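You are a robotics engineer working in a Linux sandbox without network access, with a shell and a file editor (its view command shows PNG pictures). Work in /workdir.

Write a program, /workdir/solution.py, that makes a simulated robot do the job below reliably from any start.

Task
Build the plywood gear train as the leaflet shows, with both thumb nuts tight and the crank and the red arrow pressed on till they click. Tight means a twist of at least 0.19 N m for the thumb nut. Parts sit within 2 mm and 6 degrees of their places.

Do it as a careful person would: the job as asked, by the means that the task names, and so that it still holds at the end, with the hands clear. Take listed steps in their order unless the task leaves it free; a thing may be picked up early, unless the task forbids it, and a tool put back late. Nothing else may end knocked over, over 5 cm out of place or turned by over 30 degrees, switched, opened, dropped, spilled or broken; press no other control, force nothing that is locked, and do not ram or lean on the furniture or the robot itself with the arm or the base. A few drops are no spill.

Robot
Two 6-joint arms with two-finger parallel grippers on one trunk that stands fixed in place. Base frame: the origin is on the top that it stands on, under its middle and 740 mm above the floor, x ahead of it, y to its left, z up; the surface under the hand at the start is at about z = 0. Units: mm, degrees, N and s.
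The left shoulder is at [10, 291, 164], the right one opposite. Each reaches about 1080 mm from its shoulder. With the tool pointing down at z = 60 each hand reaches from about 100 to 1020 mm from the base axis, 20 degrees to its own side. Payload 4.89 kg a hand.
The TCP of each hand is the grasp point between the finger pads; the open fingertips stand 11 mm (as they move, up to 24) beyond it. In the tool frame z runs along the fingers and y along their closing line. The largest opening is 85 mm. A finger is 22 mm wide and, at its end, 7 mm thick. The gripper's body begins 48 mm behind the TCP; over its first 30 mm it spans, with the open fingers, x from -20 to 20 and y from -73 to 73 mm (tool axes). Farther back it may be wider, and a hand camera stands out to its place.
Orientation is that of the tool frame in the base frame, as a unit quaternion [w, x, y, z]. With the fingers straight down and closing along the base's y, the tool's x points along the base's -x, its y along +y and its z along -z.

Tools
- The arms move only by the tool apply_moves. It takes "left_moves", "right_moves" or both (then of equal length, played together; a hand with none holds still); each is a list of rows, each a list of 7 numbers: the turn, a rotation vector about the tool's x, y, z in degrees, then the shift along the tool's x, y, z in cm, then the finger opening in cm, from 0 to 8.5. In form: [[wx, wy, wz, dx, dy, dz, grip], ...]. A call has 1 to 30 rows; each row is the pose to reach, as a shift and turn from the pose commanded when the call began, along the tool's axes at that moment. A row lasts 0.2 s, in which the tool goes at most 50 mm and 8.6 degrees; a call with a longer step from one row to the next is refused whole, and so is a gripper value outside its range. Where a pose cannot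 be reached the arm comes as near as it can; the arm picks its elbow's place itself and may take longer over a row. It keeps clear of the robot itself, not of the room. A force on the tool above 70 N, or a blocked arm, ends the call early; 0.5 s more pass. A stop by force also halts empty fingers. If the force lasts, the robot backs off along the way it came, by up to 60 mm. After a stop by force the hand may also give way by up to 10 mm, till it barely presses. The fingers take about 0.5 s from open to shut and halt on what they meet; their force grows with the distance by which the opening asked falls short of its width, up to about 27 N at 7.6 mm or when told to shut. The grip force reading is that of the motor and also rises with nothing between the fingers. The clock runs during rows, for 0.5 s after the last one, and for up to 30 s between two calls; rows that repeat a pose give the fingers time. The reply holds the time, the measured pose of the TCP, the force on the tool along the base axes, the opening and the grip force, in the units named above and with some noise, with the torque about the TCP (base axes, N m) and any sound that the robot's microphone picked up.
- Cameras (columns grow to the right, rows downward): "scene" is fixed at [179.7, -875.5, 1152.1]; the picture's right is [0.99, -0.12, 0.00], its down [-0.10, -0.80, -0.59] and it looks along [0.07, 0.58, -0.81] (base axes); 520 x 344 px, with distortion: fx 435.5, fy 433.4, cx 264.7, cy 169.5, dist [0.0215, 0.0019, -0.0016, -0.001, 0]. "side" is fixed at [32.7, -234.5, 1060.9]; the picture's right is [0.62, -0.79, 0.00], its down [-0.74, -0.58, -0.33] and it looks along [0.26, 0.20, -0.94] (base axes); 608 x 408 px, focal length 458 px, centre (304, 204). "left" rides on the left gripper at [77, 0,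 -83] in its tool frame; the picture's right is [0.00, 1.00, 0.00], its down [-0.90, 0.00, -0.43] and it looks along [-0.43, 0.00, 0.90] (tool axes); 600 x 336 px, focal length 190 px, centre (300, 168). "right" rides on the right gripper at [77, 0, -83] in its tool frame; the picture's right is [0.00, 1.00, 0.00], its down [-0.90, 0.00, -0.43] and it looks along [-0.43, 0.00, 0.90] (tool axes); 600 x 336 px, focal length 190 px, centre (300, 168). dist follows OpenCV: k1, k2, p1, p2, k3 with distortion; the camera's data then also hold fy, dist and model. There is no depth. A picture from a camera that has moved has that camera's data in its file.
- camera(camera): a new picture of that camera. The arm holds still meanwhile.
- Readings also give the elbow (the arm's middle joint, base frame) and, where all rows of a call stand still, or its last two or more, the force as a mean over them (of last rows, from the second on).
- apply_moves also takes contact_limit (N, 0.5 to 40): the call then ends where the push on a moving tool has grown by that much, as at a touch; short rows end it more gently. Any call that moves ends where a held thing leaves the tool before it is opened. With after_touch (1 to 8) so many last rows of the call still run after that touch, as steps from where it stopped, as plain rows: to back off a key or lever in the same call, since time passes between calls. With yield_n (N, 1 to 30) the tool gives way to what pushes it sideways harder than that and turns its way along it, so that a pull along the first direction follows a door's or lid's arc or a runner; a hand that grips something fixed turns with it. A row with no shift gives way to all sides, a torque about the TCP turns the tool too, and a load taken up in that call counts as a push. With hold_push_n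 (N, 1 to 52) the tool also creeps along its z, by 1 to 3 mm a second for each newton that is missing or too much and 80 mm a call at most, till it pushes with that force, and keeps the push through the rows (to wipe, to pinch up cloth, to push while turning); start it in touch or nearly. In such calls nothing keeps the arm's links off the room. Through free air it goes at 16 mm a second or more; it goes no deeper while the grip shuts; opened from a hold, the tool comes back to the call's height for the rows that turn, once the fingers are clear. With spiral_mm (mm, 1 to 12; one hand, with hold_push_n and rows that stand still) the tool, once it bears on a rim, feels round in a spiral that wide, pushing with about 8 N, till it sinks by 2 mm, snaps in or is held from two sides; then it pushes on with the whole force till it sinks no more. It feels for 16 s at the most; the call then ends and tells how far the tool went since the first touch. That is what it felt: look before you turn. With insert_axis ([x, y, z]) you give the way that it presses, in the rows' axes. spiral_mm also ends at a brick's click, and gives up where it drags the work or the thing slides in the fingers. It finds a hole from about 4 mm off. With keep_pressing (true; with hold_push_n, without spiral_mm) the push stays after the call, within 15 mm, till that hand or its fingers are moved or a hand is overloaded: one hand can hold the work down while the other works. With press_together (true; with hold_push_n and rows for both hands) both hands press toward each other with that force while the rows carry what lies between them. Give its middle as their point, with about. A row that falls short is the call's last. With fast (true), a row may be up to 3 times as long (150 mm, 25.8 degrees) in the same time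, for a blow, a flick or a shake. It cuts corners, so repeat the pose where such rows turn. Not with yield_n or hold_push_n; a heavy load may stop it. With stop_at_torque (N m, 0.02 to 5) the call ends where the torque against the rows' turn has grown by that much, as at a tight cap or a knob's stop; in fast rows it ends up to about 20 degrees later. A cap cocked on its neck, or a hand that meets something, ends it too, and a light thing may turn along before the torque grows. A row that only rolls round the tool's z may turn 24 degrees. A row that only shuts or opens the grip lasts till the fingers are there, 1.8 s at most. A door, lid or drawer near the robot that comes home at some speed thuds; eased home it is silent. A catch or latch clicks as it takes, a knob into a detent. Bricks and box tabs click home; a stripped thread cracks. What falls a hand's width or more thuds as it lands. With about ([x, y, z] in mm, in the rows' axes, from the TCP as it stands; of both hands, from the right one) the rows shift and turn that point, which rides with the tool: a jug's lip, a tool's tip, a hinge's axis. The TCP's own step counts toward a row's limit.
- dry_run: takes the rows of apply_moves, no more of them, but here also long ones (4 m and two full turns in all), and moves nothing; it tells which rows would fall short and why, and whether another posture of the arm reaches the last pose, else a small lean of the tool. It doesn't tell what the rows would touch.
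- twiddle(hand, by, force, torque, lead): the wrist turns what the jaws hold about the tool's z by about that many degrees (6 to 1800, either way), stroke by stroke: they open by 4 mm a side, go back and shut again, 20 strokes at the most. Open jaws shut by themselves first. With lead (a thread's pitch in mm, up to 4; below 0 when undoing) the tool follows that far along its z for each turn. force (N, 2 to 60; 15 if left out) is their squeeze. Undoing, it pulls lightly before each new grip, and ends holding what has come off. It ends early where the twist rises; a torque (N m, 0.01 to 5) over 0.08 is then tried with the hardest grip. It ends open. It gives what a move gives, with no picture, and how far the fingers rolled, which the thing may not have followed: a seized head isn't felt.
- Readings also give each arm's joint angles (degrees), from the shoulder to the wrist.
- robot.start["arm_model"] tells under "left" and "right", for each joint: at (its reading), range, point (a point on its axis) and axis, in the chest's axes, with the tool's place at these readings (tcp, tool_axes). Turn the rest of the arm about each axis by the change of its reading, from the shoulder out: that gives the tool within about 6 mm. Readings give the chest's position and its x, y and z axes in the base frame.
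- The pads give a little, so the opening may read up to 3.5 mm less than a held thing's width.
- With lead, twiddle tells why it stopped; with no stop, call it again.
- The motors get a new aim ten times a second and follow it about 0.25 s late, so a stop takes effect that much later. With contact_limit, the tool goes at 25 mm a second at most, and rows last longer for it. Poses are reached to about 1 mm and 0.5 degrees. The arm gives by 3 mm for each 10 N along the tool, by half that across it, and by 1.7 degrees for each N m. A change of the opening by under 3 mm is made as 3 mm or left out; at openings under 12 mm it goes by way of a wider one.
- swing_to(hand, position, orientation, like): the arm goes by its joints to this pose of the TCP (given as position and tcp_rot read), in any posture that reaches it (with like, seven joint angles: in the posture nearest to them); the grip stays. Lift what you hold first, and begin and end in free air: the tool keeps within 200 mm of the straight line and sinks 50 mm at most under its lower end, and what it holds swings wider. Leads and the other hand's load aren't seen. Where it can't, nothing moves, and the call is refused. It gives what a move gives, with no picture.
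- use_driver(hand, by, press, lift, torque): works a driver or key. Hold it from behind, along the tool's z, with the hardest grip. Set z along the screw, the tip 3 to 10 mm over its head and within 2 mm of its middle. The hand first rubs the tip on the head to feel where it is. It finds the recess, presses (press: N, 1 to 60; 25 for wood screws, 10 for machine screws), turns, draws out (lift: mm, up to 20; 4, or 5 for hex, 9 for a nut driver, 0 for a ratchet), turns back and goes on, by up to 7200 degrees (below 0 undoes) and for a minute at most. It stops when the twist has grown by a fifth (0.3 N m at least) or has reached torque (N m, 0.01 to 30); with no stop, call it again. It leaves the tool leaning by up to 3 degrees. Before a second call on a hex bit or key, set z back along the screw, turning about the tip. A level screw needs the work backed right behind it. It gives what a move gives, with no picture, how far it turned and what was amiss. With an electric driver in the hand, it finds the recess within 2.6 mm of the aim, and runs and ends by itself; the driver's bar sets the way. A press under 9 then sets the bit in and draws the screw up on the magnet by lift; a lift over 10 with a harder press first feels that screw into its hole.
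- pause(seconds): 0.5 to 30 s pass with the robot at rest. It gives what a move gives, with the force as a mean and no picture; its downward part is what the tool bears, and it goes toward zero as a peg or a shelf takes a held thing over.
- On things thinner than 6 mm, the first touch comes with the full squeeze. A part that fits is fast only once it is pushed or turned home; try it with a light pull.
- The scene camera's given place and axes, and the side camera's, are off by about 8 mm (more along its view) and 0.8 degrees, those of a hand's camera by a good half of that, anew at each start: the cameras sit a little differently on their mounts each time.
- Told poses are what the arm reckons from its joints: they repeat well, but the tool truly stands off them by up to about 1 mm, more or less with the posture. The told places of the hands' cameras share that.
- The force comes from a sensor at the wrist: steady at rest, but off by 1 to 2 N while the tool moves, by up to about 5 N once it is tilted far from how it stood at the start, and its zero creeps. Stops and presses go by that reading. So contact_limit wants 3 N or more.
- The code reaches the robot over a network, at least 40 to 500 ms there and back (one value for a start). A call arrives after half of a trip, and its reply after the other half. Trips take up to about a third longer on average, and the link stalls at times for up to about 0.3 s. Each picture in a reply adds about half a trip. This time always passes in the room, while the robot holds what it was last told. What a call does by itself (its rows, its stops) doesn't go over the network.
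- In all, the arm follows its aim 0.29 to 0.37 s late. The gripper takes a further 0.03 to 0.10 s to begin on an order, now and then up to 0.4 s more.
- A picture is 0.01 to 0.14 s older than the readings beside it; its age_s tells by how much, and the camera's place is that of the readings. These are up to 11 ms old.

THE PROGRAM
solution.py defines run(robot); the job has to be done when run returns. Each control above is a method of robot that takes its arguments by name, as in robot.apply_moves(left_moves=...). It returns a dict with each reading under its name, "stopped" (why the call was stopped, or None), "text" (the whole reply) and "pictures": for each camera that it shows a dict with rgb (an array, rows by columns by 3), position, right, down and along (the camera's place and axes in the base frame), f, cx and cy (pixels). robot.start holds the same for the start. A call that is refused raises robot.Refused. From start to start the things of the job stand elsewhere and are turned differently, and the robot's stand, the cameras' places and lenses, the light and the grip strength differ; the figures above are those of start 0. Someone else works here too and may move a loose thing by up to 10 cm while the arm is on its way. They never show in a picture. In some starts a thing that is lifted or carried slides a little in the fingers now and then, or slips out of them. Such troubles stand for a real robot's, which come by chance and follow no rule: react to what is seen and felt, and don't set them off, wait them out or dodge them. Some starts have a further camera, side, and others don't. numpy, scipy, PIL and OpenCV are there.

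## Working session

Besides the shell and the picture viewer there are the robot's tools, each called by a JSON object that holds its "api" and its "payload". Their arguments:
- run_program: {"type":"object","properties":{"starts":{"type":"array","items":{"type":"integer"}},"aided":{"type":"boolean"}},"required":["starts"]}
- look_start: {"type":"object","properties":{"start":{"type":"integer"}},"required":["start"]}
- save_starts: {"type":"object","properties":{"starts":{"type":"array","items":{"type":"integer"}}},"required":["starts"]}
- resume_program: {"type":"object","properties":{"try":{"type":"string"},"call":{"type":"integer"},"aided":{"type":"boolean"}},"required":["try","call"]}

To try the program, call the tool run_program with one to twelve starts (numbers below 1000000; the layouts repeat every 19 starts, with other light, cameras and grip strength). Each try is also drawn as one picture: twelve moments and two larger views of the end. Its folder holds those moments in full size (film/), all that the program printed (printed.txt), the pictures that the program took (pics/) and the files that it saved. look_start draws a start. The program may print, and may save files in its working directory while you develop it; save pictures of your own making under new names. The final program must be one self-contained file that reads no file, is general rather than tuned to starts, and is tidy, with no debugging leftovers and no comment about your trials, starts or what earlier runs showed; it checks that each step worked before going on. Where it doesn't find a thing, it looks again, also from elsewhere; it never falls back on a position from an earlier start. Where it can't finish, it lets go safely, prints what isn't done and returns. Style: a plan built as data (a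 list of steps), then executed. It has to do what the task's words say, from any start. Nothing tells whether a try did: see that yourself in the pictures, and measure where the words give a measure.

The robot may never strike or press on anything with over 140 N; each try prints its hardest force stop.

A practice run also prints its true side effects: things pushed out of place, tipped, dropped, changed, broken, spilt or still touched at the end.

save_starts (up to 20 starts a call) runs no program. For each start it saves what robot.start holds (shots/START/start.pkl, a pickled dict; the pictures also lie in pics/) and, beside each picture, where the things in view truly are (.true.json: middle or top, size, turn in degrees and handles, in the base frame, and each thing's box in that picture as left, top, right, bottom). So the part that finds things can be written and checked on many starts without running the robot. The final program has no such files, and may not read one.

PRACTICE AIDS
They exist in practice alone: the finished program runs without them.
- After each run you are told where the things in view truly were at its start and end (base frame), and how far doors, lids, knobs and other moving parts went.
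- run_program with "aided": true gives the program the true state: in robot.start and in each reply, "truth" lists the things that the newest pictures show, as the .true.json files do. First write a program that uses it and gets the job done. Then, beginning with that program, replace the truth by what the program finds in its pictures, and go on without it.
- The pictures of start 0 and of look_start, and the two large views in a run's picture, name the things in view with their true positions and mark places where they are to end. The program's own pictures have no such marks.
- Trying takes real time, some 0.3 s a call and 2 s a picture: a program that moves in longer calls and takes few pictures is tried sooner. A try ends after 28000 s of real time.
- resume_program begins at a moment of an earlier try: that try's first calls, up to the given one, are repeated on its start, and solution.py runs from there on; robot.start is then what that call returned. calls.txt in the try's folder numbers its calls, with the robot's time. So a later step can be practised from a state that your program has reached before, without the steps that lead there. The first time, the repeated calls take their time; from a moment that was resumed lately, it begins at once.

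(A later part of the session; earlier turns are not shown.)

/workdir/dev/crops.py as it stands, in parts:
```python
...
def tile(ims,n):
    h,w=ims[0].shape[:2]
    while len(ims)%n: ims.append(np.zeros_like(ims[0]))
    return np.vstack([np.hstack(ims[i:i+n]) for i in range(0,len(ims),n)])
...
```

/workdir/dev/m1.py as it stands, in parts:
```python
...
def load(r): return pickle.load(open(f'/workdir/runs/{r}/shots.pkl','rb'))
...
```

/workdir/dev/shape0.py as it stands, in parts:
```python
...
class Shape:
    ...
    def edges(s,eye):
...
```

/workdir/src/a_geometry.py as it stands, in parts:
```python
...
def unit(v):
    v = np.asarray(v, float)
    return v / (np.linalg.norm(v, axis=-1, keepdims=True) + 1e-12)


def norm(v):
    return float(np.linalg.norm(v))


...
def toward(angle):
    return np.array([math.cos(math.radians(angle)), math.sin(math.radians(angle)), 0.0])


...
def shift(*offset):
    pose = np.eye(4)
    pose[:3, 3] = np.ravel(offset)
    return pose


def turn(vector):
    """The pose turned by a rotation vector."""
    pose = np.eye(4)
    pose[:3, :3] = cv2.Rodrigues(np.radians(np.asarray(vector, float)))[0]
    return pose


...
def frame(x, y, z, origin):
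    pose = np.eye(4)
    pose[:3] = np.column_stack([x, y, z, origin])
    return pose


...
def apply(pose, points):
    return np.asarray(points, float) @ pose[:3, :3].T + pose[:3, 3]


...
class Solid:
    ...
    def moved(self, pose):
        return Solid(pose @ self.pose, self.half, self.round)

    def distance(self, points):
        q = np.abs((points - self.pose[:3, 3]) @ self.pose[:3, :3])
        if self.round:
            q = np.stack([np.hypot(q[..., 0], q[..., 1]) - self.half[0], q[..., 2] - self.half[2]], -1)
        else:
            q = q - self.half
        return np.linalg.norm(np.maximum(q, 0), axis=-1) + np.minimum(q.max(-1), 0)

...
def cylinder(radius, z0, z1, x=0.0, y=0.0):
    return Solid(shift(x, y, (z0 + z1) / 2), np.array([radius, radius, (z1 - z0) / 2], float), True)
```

```bash
cd /workdir; cat > src/b_shapes.py <<'E'


# ----------------------------------------------------------------------------
# The kit. A part's frame lies on its underside, on its axis; the base's x runs
# away from the end that its white arrow points to.
# ----------------------------------------------------------------------------

PLATE_TOP = 20.0
WASHER_TOP = 21.8
BRIDGE_SEAT = 56.0
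NUT_SEAT = 62.0
SHOULDER = 79.8
SQUARE_TOP = 90.8
BOARD_TOP = 16.0
CRADLE_TOP = 25.0
AXLES = (-63.9, -21.3, 21.3, 63.9)
AXLE_TOPS = (46.0, 62.0, 62.0, 58.5)
POSTS = (-111.9, 111.9)
POST_TOP = 74.0


def circle(radius, x=0.0, y=0.0, corners=24):
    angle = np.arange(corners) * 2 * np.pi / corners
    return np.column_stack([x + radius * np.cos(angle), y + radius * np.sin(angle)])


def oblong(hx, hy, corner=0.0):
    return np.array([(sx * (hx - corner), sy * (hy - corner)) + corner * toward(start + a)[:2]
                     for sx, sy, start in ((1, 1, 0), (-1, 1, 90), (-1, -1, 180), (1, -1, 270))
                     for a in ((0, 30, 60, 90) if corner else (0,))])


def cog(teeth, flank, phase):
    """A wheel's outline; the flank lists (radius, half width) from a tooth's root to its tip."""
    tooth = [(r, -w) for r, w in flank] + flank[::-1]
    return np.array([r * toward(phase + k * 360 / teeth + math.degrees(math.asin(w / r)))[:2]
                     for k in range(teeth) for r, w in tooth])


SMALL_WHEEL = cog(10, [(11.4, 2.2), (15.0, 2.2), (17.5, 0.65)], 0)
BIG_WHEEL = cog(18, [(23.3, 2.65), (27.0, 2.15), (29.45, 0.68)], 10)


class Shape:
    """What a camera can see of a thing: sharp edges, round walls, painted spots, and its bulk."""

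    def __init__(self, spacing=2.0):
        self.spacing = spacing
        self.edges = np.zeros((0, 13))
        self.walls = np.zeros((0, 5))
        self.spots = {}
        self.solids = []

    def line(self, a, b, face, other):
        """An edge, seen where one of the two faces that meet at it is."""
        a, b = np.asarray(a, float), np.asarray(b, float)
        count = max(1, round(norm(b - a) / self.spacing))
        rows = [np.r_[a + (b - a) * (k + 0.5) / count, unit(b - a), face, other, norm(b - a) / count]
                for k in range(count)]
        self.edges = np.vstack([self.edges, rows])

    def rim(self, outline, z, face=Z, walled=False, closed=True):
        corners = np.column_stack([outline, np.full(len(outline), z)])
        for a, b in zip(corners, np.roll(corners, -1, 0) if closed else corners[1:]):
            self.line(a, b, face, np.cross(unit(b - a), Z) if walled else face)

    def wall(self, radius, z0, z1, x=0.0, y=0.0):
        """A round wall, whose outline depends on the eye."""
        count = max(2, round((z1 - z0) / self.spacing))
        rows = [(x, y, z0 + (z1 - z0) * (k + 0.5) / count, radius, (z1 - z0) / count) for k in range(count)]
        self.walls = np.vstack([self.walls, rows])

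    def paint(self, colour, points, normals, area):
        rows = np.column_stack([points, np.broadcast_to(normals, np.shape(points)),
                                np.full(len(points), area / len(points))])
        self.spots[colour] = np.vstack([self.spots.get(colour, np.zeros((0, 7))), rows])

    def paint_ring(self, colour, inner, outer, z, face=Z, y=0.0):
        k = np.arange(24)
        radius = np.sqrt(inner ** 2 + (outer ** 2 - inner ** 2) * (k + 0.5) / len(k))
        points = np.column_stack([radius * np.cos(2.4 * k), y + radius * np.sin(2.4 * k), np.full(len(k), z)])
        self.paint(colour, points, face, np.pi * (outer ** 2 - inner ** 2))

    def paint_wall(self, colour, radius, z0, z1, y=0.0):
        k = np.arange(24)
        normals = np.column_stack([np.cos(2.4 * k), np.sin(2.4 * k), np.zeros(len(k))])
        points = normals * radius + np.outer(z0 + (z1 - z0) * (k + 0.5) / len(k), Z) + y * Y
        self.paint(colour, points, normals, 2 * np.pi * radius * (z1 - z0))

    def paint_patch(self, colour, xs, ys, z, face=Z):
        points = [(x, y, z) for x in np.linspace(*xs) for y in np.linspace(*ys)]
        self.paint(colour, np.array(points), face, (xs[1] - xs[0]) * (ys[1] - ys[0]))

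    def drum(self, colour, radius, height, hole, chamfer=0.0):
        self.wall(radius, chamfer, height - chamfer)
        self.paint_wall(colour, radius, 0, height)
        self.solids.append(cylinder(radius, 0, height))
        for z, face in ((0, -Z), (height, Z)):
            self.rim(circle(radius), z - chamfer * face[2], face, walled=True)
            self.rim(hole, z, face)
            self.paint_ring(colour, norm(hole[0]), radius, z, face)

    def wheel(self, colour, outline, z0, covered=3.5):
        radii = np.hypot(*outline.T)
        self.solids.append(cylinder(radii.max(), z0, z0 + 6))
        for z, face, inner in ((z0, -Z, 3.5), (z0 + 6, Z, covered)):
            self.rim(outline, z, face)
            self.paint_ring(colour, inner, radii.min() + 1.5, z, face)

    def shaft(self, shoulder):
        top = shoulder + 11
        self.wall(7, 6, shoulder - 1.4)
        self.paint_wall("wood", 7, 6, shoulder)
        self.rim(circle(7, corners=16), shoulder - 1.4, walled=True)
        self.rim(circle(3.2, corners=10), 0, -Z)
        self.rim(oblong(3.1, 3.95), top)
        for sx, sy in itertools.product((-1, 1), repeat=2):
            self.line((4 * sx, 3.95 * sy, shoulder), (4 * sx, 3.95 * sy, top - 1), sx * X, sy * Y)
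        self.solids += [cylinder(7, 6, shoulder - 1), box(-4, 4, -4, 4, shoulder - 1, top - 0.5)]

    def outline(self, eyes):
        """For each eye in the shape's frame: edge points, their directions and their seen lengths."""
        shape = (len(eyes), len(self.edges), 3)
        points, along = np.broadcast_to(self.edges[:, :3], shape), np.broadcast_to(self.edges[:, 3:6], shape)
        sight = unit(eyes[:, None] - points)
        facing = np.maximum((sight * self.edges[:, 6:9]).sum(2), (sight * self.edges[:, 9:12]).sum(2))
        parts = [(points, along, (facing > 0.12) * self.edges[:, 12])]
        offset = eyes[:, None, :2] - self.walls[:, :2]
        radius, far = self.walls[:, 3], np.linalg.norm(offset, axis=2) + 1e-6
        for side in (-1, 1):
            angle = np.arctan2(offset[..., 1], offset[..., 0]) + side * np.arccos(np.minimum(1, radius / far))
            points = self.walls[:, :3] + radius[:, None] * np.stack([np.cos(angle), np.sin(angle), 0 * angle], 2)
            parts.append((points, np.broadcast_to(Z, points.shape), (far > 2 * radius) * self.walls[:, 4]))
        return [np.concatenate(column, 1) for column in zip(*parts)]

    def hull(self):
        """Points on the outside of the bulk."""
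        points = []
        for solid in self.solids:
            hx, hy, hz = solid.half
            ring = circle(hx, corners=16) if solid.round else [
                (x, y) for x in np.linspace(-hx, hx, 2 + int(hx / 6)) for y in (-hy, hy)]
            levels = np.linspace(-hz, hz, 2 + int(hz / 8))
            points.append(apply(solid.pose, [(x, y, z) for x, y in ring for z in levels]))
        return np.vstack(points)


def ring_shape(colour, radius, height, chamfer=0.0):
    shape = Shape()
    shape.drum(colour, radius, height, circle(3.55, corners=10), chamfer)
    return shape


def shaft_gear_shape(colour, outline, shoulder):
    shape = Shape(2.5)
    shape.wheel(colour, outline, 0, covered=7.5)
    shape.shaft(shoulder)
    return shape


def double_gear_shape():
    shape = Shape(3.0)
    shape.wheel("wood", BIG_WHEEL, 0, covered=17)
    shape.wheel("yellow", SMALL_WHEEL, 9)
    shape.spots["yellow"] = shape.spots["yellow"][shape.spots["yellow"][:, 5] > 0]
    shape.rim(circle(3.1, corners=10), 0, -Z)
    shape.rim(circle(3.1, corners=10), 15)
    return shape


def pointer_shape(colour, outline):
    """A hub with a square hole and a flat arm that points along -y."""
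    shape = Shape()
    shape.drum(colour, 11, 12, oblong(4, 4))
    shape.edges = shape.edges[(shape.edges[:, 2] > 0) | (shape.edges[:, 1] > outline[0][1] + 0.5)]
    for z, face in ((0, -Z), (6, Z)):
        shape.rim(np.array(outline, float), z, face, walled=True, closed=False)
        shape.paint_patch(colour, (-3, 3, 2), (-27, -12, 5), z, face)
    return shape


def arrow_shape():
    shape = pointer_shape("red", [(-4, -10.2), (-4, -20), (-8, -20), (0, -33.2), (8, -20), (4, -20), (4, -10.2)])
    shape.solids += [box(-4, 4, -29, -10, 0, 6), box(-7, 7, -23, -20, 0, 6), box(-1, 1, -33, -29, 0, 6)]
    return shape


def crank_shape():
    shape = pointer_shape("brown", [(-6, -9.2), (-6, -24.6), (-7, -28), (-5, -33), (0, -35),
                                    (5, -33), (7, -28), (6, -24.6), (6, -9.2)])
    shape.wall(6, 6, 21, y=-28)
    shape.rim(circle(6, y=-28, corners=14), 21, walled=True)
    shape.paint_ring("brown", 0, 6, 22, y=-28)
    shape.paint_wall("brown", 6, 6, 22, y=-28)
    shape.solids += [box(-6, 6, -34, -10, 0, 6), cylinder(6, 6, 21.5, y=-28)]
    return shape


def bridge_shape():
    shape = Shape(3.5)
    bosses = (POSTS[0], AXLES[0], AXLES[3], POSTS[1])
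    side = [POSTS[0] * X + 14 * toward(a) for a in np.linspace(180, 308, 9)]
    for x in bosses[1:3]:
        side += [x * X + 14 * toward(a) for a in np.linspace(232, 308, 6)]
    side += [POSTS[1] * X + 14 * toward(a) for a in np.linspace(232, 360, 9)[:-1]]
    outline = np.vstack([side, -np.array(side)])[:, :2]
    for z, face in ((0, -Z), (6, Z)):
        shape.rim(outline, z, face)
        shape.paint_patch("wood", (-120, 120, 17), (-9, 9, 2), z, face)
        for x in AXLES + POSTS:
            shape.rim(circle(7.3 if x in bosses[1:3] else 3.2, x, corners=10), z, face)
    shape.solids += [box(-126, 126, -11, 11, 0, 6)] + [cylinder(14, 0, 6, x) for x in bosses]
    return shape


def base_shape():
    shape = Shape(4.0)
    shape.rim(oblong(133, 45, 8), PLATE_TOP)
    shape.solids.append(box(-133, 133, -45, 45, 0, PLATE_TOP))
    shape.paint_patch("brown", (-126, 126, 12), (-24, 38, 4), PLATE_TOP)
    shape.paint_patch("white", (-78, -46, 5), (-36, -34, 2), PLATE_TOP)
    shape.spacing = 2.5
    shape.rim(np.array([(-85.3, -35), (-71.3, -41.5), (-71.3, -37.5), (-43.8, -37.5),
                        (-43.8, -32.5), (-71.3, -32.5), (-71.3, -28.5)]), PLATE_TOP)
    for x in AXLES:
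        shape.rim(circle(6.95, x, corners=16), WASHER_TOP)
    shape.spacing = 4.0
    for x, top in zip(AXLES + POSTS, AXLE_TOPS + (POST_TOP, POST_TOP)):
        shape.wall(2.9, WASHER_TOP + 2, top - 2, x)
        shape.solids.append(cylinder(3, PLATE_TOP, top, x))
    return shape


def board_shape(hx, hy, cradle=False):
    shape = Shape(8.0)
    shape.rim(oblong(hx, hy, 6), BOARD_TOP)
    shape.paint_patch("grey", (8 - hx, hx - 8, 8), (8 - hy, hy - 8, 6), BOARD_TOP)
    shape.solids.append(box(-hx, hx, -hy, hy, 0, BOARD_TOP))
    if cradle:
        shape.solids += [box(x - 4, x + 4, 45, 79, BOARD_TOP, CRADLE_TOP + 4) for x in (-39, 39)]
    return shape


def leaflet_shape():
    """The sheet leans back along y from its lower edge, on a stand."""
    shape = Shape(10.0)
    lean = turn([63, 0, 0])
    corners = apply(lean, [(-210, 0, 0), (210, 0, 0), (210, 297, 0), (-210, 297, 0)])
    for a, b in zip(corners, np.roll(corners, -1, 0)):
        shape.line(a, b, lean[:3, 2], lean[:3, 2])
    spots = [(x, y, 0) for x in np.linspace(-203, 203, 12) for y in (5, 100, 190, 280)]
    shape.paint("paper", apply(lean, spots), lean[:3, 2], 420 * 297)
    shape.solids += [box(-210, 210, 0, 297, -4, 0).moved(lean), box(-150, 150, 70, 193, 0, 130)]
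    return shape


@dataclass(eq=False)
class Kind:
    """A kind of thing: its shape, its symmetry and where the fingers take it."""
    name: str
    shape: Shape
    period: float = 360.0       # it looks the same after this turn about z; 0 if it is round
    reversible: bool = False    # it is the same upside down
    width: float = 0.0          # across the grip
    zone: tuple = (0.0, 0.0)    # the heights at which the pads may bear
    closings: tuple = tuple(range(0, 360, 15))

    def __post_init__(self):
        self.hull = self.shape.hull()
        self.height = self.hull[:, 2].max()
        self.middle = (self.hull.min(0) + self.hull.max(0)) / 2
        self.radius = np.linalg.norm(self.hull - self.middle, axis=1).max()


BASE = Kind("base", base_shape())
LEAFLET = Kind("leaflet", leaflet_shape())
GEAR_BOARD = Kind("gear board", board_shape(125, 90), 180)
BRIDGE_BOARD = Kind("bridge board", board_shape(135, 90, cradle=True))
SHORT_SPACER = Kind("short spacer", ring_shape("green", 10, 9), 0, True, 20, (0, 9))
TALL_SPACER = Kind("tall spacer", ring_shape("white", 10, 18), 0, True, 20, (0, 18))
SLEEVE = Kind("pillar sleeve", ring_shape("black", 9, 36), 0, True, 18, (0, 36))
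NUT = Kind("thumb nut", ring_shape("brass", 12.7, 12, chamfer=0.9), 0, True, 25.5, (1, 11))
PINION = Kind("drive pinion", shaft_gear_shape("yellow", SMALL_WHEEL, 58), 180, False, 14, (8, 56))
OUTPUT_GEAR = Kind("output gear", shaft_gear_shape("blue", BIG_WHEEL, 40), 180, False, 14, (8, 38))
DOUBLE_GEAR = Kind("double gear", double_gear_shape(), 180, False, 33.7, (9, 15), tuple(range(18, 360, 36)))
BRIDGE = Kind("bridge plate", bridge_shape(), 180, True, 22.2, (0, 6), (90, 270))
CRANK = Kind("crank", crank_shape(), 360, False, 22, (0, 12), (0, 180, 20, 160, 200, 340))
ARROW = Kind("arrow", arrow_shape(), 360, False, 22, (0, 12), (0, 180, 20, 160, 200, 340))
E
cat > src/c_arm.py <<'E'


# ----------------------------------------------------------------------------
# The arms: their kinematics and their bulk.
# ----------------------------------------------------------------------------

UPPER_ARM, FOREARM, ARM_OFFSET, WRIST_LINK, TOOL_LENGTH = 425.0, 392.0, 134.0, 100.0, 242.0
CAMERA_MOUNT = frame(Y, (-0.9026, 0, -0.4305), (-0.4305, 0, 0.9026), (77, 0, -83))
OPEN = 85.0


def tip_reach(opening):
    """How far the fingertips stand beyond the TCP; they swing on a link as they shut."""
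    return math.sqrt(57.5 ** 2 - (opening / 2 - 5.7) ** 2) - 33.35


def pointing_down(position, camera_side, lean=0.0):
    """A tool pose with its camera toward that heading; a positive lean puts the fingers under it."""
    return shift(position) @ turn(camera_side * Z) @ turn((180 - lean) * Y) @ turn(180 * Z)


def finger_solids(opening):
    tip, y = tip_reach(opening), opening / 2
    solids = [box(-20, 20, -40, 40, -110, -48)]
    for s in (-1, 1):
        solids += [box(-11, 11, s * y, s * (y + 9), tip - 44, tip),
                   box(-18, 18, s * (y - 1), s * (y + 32), tip - 90, tip - 40)]
    return solids


def hand_balls(opening):
    """Balls (x, y, z, radius) in the tool's frame that cover the gripper and its camera."""
    tip, y = tip_reach(opening), opening / 2
    balls = [(x, s * (y + out), tip - back, 0) for s in (-1, 1) for x in (-11, -4, 4, 11)
             for back, out in ((0, 0), (0, 7), (6, 0), (9, 8.5), (18, 0), (18, 9), (28, 9))]
    for s in (-1, 1):
        balls += [(x, s * (y + out), tip - 50, 13) for x in (-8, 8) for out in (8, 24)]
        balls += [(0, s * (y + 20), tip - 72, 25), (0, s * 52, -78, 27), (0, s * 16, -68, 25)]
    balls += [(0, 0, -115, 50), (0, 0, -160, 46), (-42, 0, -104, 34), (80, 0, -101, 30), (55, 0, -122, 22)]
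    return np.array(balls, float)


def placed(poses, balls):
    """The balls in each of the poses."""
    centres = np.einsum("nij,kj->nki", poses[:, :3, :3], balls[:, :3]) + poses[:, None, :3, 3]
    return np.concatenate([centres, np.broadcast_to(balls[:, 3:], centres.shape[:2] + (1,))], 2)


def ball_gaps(a, b):
    """For each pose, the least gap between two sets of balls."""
    apart = np.linalg.norm(a[:, :, None, :3] - b[:, None, :, :3], axis=3)
    return (apart - a[:, :, None, 3] - b[:, None, :, 3]).min((1, 2))


def solid_gaps(balls, solids):
    """For each pose, the least gap between its balls and the table or the solids."""
    gaps = (balls[..., 2] - balls[..., 3]).min(1)
    low = (balls[..., :3] - balls[..., 3:]).min((0, 1)) - 20
    high = (balls[..., :3] + balls[..., 3:]).max((0, 1)) + 20
    for solid in solids:
        extent = np.abs(solid.pose[:3, :3]) @ solid.half
        if (solid.pose[:3, 3] + extent > low).all() and (solid.pose[:3, 3] - extent < high).all():
            gaps = np.minimum(gaps, (solid.distance(balls[..., :3]) - balls[..., 3]).min(1))
    return gaps


class Arm:
    """One arm. The sums are those of the right arm; the left one is its mirror image."""

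    def __init__(self, name, start):
        model = start["arm_model"][name]
        self.name = name
        self.side = 1 if name == "left" else -1
        self.mirror = np.array([1.0, -self.side, 1.0])
        self.root = np.array(model["point"][0]) + start["chest position"]
        self.limits = np.delete(np.array(model["range"]), 2, 0) + (3, -3)
        self.home = pointing_down((300, self.root[1] + 60 * self.side, 250), 180 + 25 * self.side)
        self.mount = CAMERA_MOUNT
        self.camera_offsets = []
        self.load = None
        self.read(start)
        self.grip = min(OPEN, self.opening)

    def read(self, reply):
        w, x, y, z = reply[self.name + "_tcp_rot"]
        self.pose = shift(reply[self.name + "_position"])
        self.pose[:3, :3] = Rotation.from_quat([x, y, z, w]).as_matrix()
        self.opening = reply[self.name + "_width"]
        self.squeeze = reply[self.name + "_finger_force"]
        self.force = np.array(reply[self.name + "_force"])

    def _plane(self, wrists):
        """The arm's swing, and the directions along and across its plane."""
        away = (wrists - self.root) * self.mirror
        far = np.maximum(np.hypot(away[:, 0], away[:, 1]), ARM_OFFSET)
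        swing = np.arctan2(away[:, 1], away[:, 0]) - np.arcsin(ARM_OFFSET / far)
        ahead = np.column_stack([np.cos(swing), np.sin(swing), 0 * swing])
        return swing, ahead, np.cross(Z, ahead)

    def wrist_coordinates(self, poses):
        """The wrist's place, its link's slope and its last two joints, for each tool pose."""
        wrists = poses[:, :3, 3] - TOOL_LENGTH * poses[:, :3, 2]
        _, ahead, across = self._plane(wrists)
        x, z = poses[:, :3, 0] * self.mirror, poses[:, :3, 2] * self.mirror
        link = unit(np.cross(z, across))
        angles = [np.arctan2((link * ahead).sum(1), link[:, 2]), np.arccos((z * across).sum(1).clip(-1, 1)),
                  np.arctan2((np.cross(x, link) * z).sum(1), -(link * x).sum(1))]
        return np.column_stack([wrists, *np.degrees(angles)])

    def poses_at(self, coordinates):
        _, ahead, across = self._plane(coordinates[:, :3])
        slope, bend, roll = np.radians(coordinates[:, 3:]).T[..., None]
        link = ahead * np.sin(slope) + Z * np.cos(slope)
        z = across * np.cos(bend) + np.cross(across, link) * np.sin(bend)
        x = -link * np.cos(roll) - np.cross(z, link) * np.sin(roll)
        x, z = x * self.mirror, z * self.mirror
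        poses = np.tile(np.eye(4), (len(x), 1, 1))
        poses[:, :3] = np.stack([x, np.cross(z, x), z, coordinates[:, :3] + TOOL_LENGTH * z], 2)
        return poses

    def posture(self, poses):
        """Joint angles, whether they can be had, and balls that cover the links, for each pose."""
        coordinates = self.wrist_coordinates(poses)
        swing, ahead, across = self._plane(coordinates[:, :3])
        slope = np.radians(coordinates[:, 3:4])
        link = ahead * np.sin(slope) + Z * np.cos(slope)
        wrist = (coordinates[:, :3] - self.root) * self.mirror
        end = wrist - WRIST_LINK * link - ARM_OFFSET * across
        out, up = (end * ahead).sum(1), end[:, 2]
        cosine = (out ** 2 + up ** 2 - UPPER_ARM ** 2 - FOREARM ** 2) / (2 * UPPER_ARM * FOREARM)
        bend = np.arccos(cosine.clip(-1, 1))
        lift = np.arctan2(out, up) - np.arctan2(FOREARM * np.sin(bend), UPPER_ARM + FOREARM * np.cos(bend))
        joints = np.column_stack([np.degrees([swing, lift, bend, lift + bend - slope[:, 0] + np.pi / 2]).T,
                                  coordinates[:, 4:]])
        possible = ((joints >= self.limits[:, 0]) & (joints <= self.limits[:, 1])).all(1)
        possible &= (joints[:, 2] > 20) & (np.abs(joints[:, 4] - 90) < 72) & (out > 30)
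        elbow = UPPER_ARM * (ahead * np.sin(lift)[:, None] + Z * np.cos(lift)[:, None])
        z = poses[:, :3, 2] * self.mirror
        balls = [(0 * end - Z * down, radius) for down, radius in ((150, 78), (105, 68), (55, 63), (0, 63))]
        balls += [(across * y, 63) for y in (50, 100, 150)]
        balls += [(across * 138 + elbow * k, 53) for k in np.linspace(0.14, 1, 8)]
        balls += [(elbow + across * y, 60) for y in (80, 20)]
        balls += [(elbow + (end - elbow) * k + across * 7, 42) for k in np.linspace(0.15, 1, 8)]
        balls += [(end + across * y, 44) for y in (-10, 65, 130)]
        balls += [(wrist - link * 50, 42), (wrist, 46), (wrist - z * 20, 44), (wrist + z * 45, 42)]
        return joints, possible, np.stack([np.column_stack([centre * self.mirror + self.root,
                                                            np.full(len(end), radius)])
                                           for centre, radius in balls], 1)

    def balls(self):
        """The whole arm as it stands."""
        pose = self.pose[None]
        return np.concatenate([self.posture(pose)[2], placed(pose, hand_balls(self.opening)[::-1][:27])], 1)

    def reaches(self, poses, opening, other, solids):
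        """Which poses the arm can take while its links keep clear of itself, the other arm and the solids."""
        _, possible, links = self.posture(poses)
        hand = hand_balls(opening)
        hand = placed(poses, np.vstack([hand[hand[:, 3] > 15], (0, 0, 0, 22 + opening / 2.5)]))
        return (possible & (ball_gaps(hand, links[:, :25]) > 12)
                & (ball_gaps(links[:, 26:], links[:, :13]) > 8)
                & (ball_gaps(np.concatenate([links[:, 9:], hand], 1), other) > 25)
                & (solid_gaps(links[:, 15:], solids) > 15))
E
cat > dev/k1.py <<'E'
import sys,pickle,re
for f in('a_geometry','b_shapes','c_arm'): exec(open(f'/workdir/src/{f}.py').read())
st=pickle.load(open('shots/0/start.pkl','rb'))
A={h:Arm(h,st) for h in('left','right')}
S=pickle.load(open('runs/004_start10/shots.pkl','rb'))
for s in S[::6]:
    p,R=s['tcp']; T=shift(p); T[:3,:3]=R; a=A[s['cam']]
    j,ok,b=a.posture(T[None]); print(s['cam'],(j[0]-np.delete(s['joints'],2)).round(1),ok,np.abs(a.poses_at(a.wrist_coordinates(T[None]))[0]-T).max().round(5),b.shape)
print(pointing_down((0,0,0),180).round(2),pointing_down((0,0,0),0,30).round(2))
for k in(BASE,SHORT_SPACER,PINION,OUTPUT_GEAR,DOUBLE_GEAR,BRIDGE,CRANK,ARROW,LEAFLET): print(k.name,len(k.shape.edges),len(k.shape.walls),len(k.hull),k.middle.round(1),k.radius.round(1))
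a=A['left']; other=A['right'].balls()
for R in(110,130,150,175,200,225,250,275):
    out=[]
    for lean in(0,10,20,30,40,50):
        n=0
        for az in range(-90,90,10):
          for cs in(0,180):
            T=pointing_down((60+R,420,25),az+cs,-lean if cs==0 else lean); n+=a.reaches(T[None],34,other,[])[0]
        out.append(int(n))
    print(R,out)
E
python3 dev/k1.py
```

```text
left [ 0.  -0.   0.1  0.1 -0.   0. ] [ True] 0.0 (1, 32, 4)
left [ 0.   0.  -0.   0.1  0.1  0.1] [ True] 0.0 (1, 32, 4)
left [ 0.   0.   0.   0.1 -0.  -0. ] [False] 0.0 (1, 32, 4)
left [0.  0.1 0.  0.  0.1 0. ] [ True] 0.0 (1, 32, 4)
right [-0.  -0.  -0.  -0.   0.1 -0. ] [ True] 0.0 (1, 32, 4)
right [-0.1  0.  -0.   0.  -0.1 -0.1] [ True] 0.0 (1, 32, 4)
right [-0.   0.  -0.1 -0.1 -0.  -0. ] [ True] 0.0 (1, 32, 4)
right [-0. -0.  0. -0.  0. -0.] [ True] 0.0 (1, 32, 4)
[[-1.  0. -0.  0.]
 [ 0.  1.  0.  0.]
 [ 0.  0. -1.  0.]
 [ 0.  0.  0.  1.]] [[ 0.87  0.    0.5   0.  ]
 [ 0.   -1.    0.    0.  ]
 [ 0.5   0.   -0.87  0.  ]
 [ 0.    0.    0.    1.  ]]
base 276 55 544 [ 0.  0. 37.] 145.2
short spacer 68 4 32 [0.  0.  4.5] 11.0
drive pinion 172 20 120 [ 0.   0.  34.2] 38.5
output gear 340 13 104 [ 0.   0.  25.2] 38.8
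double gear 356 0 64 [0.  0.  7.5] 30.4
bridge plate 424 0 220 [0. 0. 3.] 126.5
crank 154 14 76 [  0.  -11.5  10.8] 25.6
arrow 136 6 60 [  0. -11.   6.] 22.8
leaflet 144 0 688 [  0.   96.5 131.4] 265.9
110 [0, 0, 0, 0, 0, 0]
130 [0, 0, 0, 10, 20, 22]
150 [0, 0, 6, 17, 22, 23]
175 [0, 0, 16, 21, 23, 25]
200 [0, 15, 23, 27, 29, 28]
225 [0, 30, 32, 31, 32, 29]
250 [34, 34, 34, 33, 32, 29]
275 [35, 34, 33, 33, 33, 29]
```

```bash
cd /workdir; ls; ls src dev runs; cat src/a_geometry.py
```

```text
dev
pics
runs
shots
solution.py
src
start0
v
dev:
c2.py
crops.py
ex_base.py
k1.py
leaf.py
m1.py
m2.py
m3.py
m4.py
mounts.pkl
r1.py
shape0.py
truths.py
up.py

runs:
002_start5
003_start0
004_start0
004_start10
005_start10

src:
a_geometry.py
b_shapes.py
c_arm.py
import itertools
import math
from dataclasses import dataclass, field

import cv2
import numpy as np
from scipy.spatial.transform import Rotation

# ----------------------------------------------------------------------------
# Geometry. Lengths are in mm, angles in degrees, poses are 4 x 4 matrices.
# ----------------------------------------------------------------------------

X, Y, Z = np.eye(3)


def unit(v):
    v = np.asarray(v, float)
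    return v / (np.linalg.norm(v, axis=-1, keepdims=True) + 1e-12)


def norm(v):
    return float(np.linalg.norm(v))


def wrap(angle, period=360.0):
    return (angle + period / 2) % period - period / 2


def heading(v):
    return math.degrees(math.atan2(v[1], v[0]))


def toward(angle):
    return np.array([math.cos(math.radians(angle)), math.sin(math.radians(angle)), 0.0])


def between(a, b):
    return math.degrees(math.acos(np.clip(unit(a) @ unit(b), -1, 1)))


def shift(*offset):
    pose = np.eye(4)
    pose[:3, 3] = np.ravel(offset)
    return pose


def turn(vector):
    """The pose turned by a rotation vector."""
    pose = np.eye(4)
    pose[:3, :3] = cv2.Rodrigues(np.radians(np.asarray(vector, float)))[0]
    return pose


def turn_of(pose):
    return Rotation.from_matrix(pose[:3, :3]).as_rotvec(degrees=True)


def about(point, vector):
    return shift(point) @ turn(vector) @ shift(-np.asarray(point))


def nudge(six):
    """A pose from three shifts and a rotation vector."""
    pose = turn(six[3:])
    pose[:3, 3] = six[:3]
    return pose


def flat(x, y, z, yaw):
    return nudge([x, y, z, 0, 0, yaw])


def frame(x, y, z, origin):
    pose = np.eye(4)
    pose[:3] = np.column_stack([x, y, z, origin])
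    return pose


def inverse(pose):
    back = np.eye(4)
    back[:3, :3] = pose[:3, :3].T
    back[:3, 3] = -pose[:3, :3].T @ pose[:3, 3]
    return back


def apply(pose, points):
    return np.asarray(points, float) @ pose[:3, :3].T + pose[:3, 3]


def yaw_of(pose):
    return heading(pose[:3, 0])


def tilt_of(pose):
    return between(pose[:3, 2], Z)


def aligning(a, b):
    """The rotation vector of the shortest turn from direction a to direction b."""
    axis = np.cross(a, b)
    if norm(axis) < 1e-6:
        axis = np.cross(a, X if abs(a[0]) < 0.9 else Y)
    return unit(axis) * between(a, b)


@dataclass
class Solid:
    """A box, or a cylinder along z, given by its middle pose and its half sizes."""
    pose: np.ndarray
    half: np.ndarray
    round: bool = False

    def moved(self, pose):
        return Solid(pose @ self.pose, self.half, self.round)

    def distance(self, points):
        q = np.abs((points - self.pose[:3, 3]) @ self.pose[:3, :3])
        if self.round:
            q = np.stack([np.hypot(q[..., 0], q[..., 1]) - self.half[0], q[..., 2] - self.half[2]], -1)
        else:
            q = q - self.half
        return np.linalg.norm(np.maximum(q, 0), axis=-1) + np.minimum(q.max(-1), 0)

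    def hides(self, eye, points, grow):
        """Which points lie behind this solid, seen from the eye."""
        origin = (eye - self.pose[:3, 3]) @ self.pose[:3, :3]
        ray = (points - eye) @ self.pose[:3, :3] + 1e-9
        half = self.half + grow
        a, b = (-half - origin) / ray, (half - origin) / ray
        enter, leave = np.minimum(a, b).max(1), np.maximum(a, b).min(1)
        if self.round:
            square = (ray[:, :2] ** 2).sum(1)
            middle = -(ray[:, :2] @ origin[:2]) / square
            chord = middle ** 2 - (origin[:2] @ origin[:2] - half[0] ** 2) / square
            reach = np.where(chord > 0, np.sqrt(np.abs(chord)), -1.0)
            enter, leave = np.maximum(enter, middle - reach), np.minimum(leave, middle + reach)
        return (enter < leave) & (enter < 1) & (leave > 0)


def box(x0, x1, y0, y1, z0, z1):
    low, high = np.array([x0, y0, z0], float), np.array([x1, y1, z1], float)
    return Solid(shift((low + high) / 2), np.abs(high - low) / 2)


def cylinder(radius, z0, z1, x=0.0, y=0.0):
    return Solid(shift(x, y, (z0 + z1) / 2), np.array([radius, radius, (z1 - z0) / 2], float), True)
```

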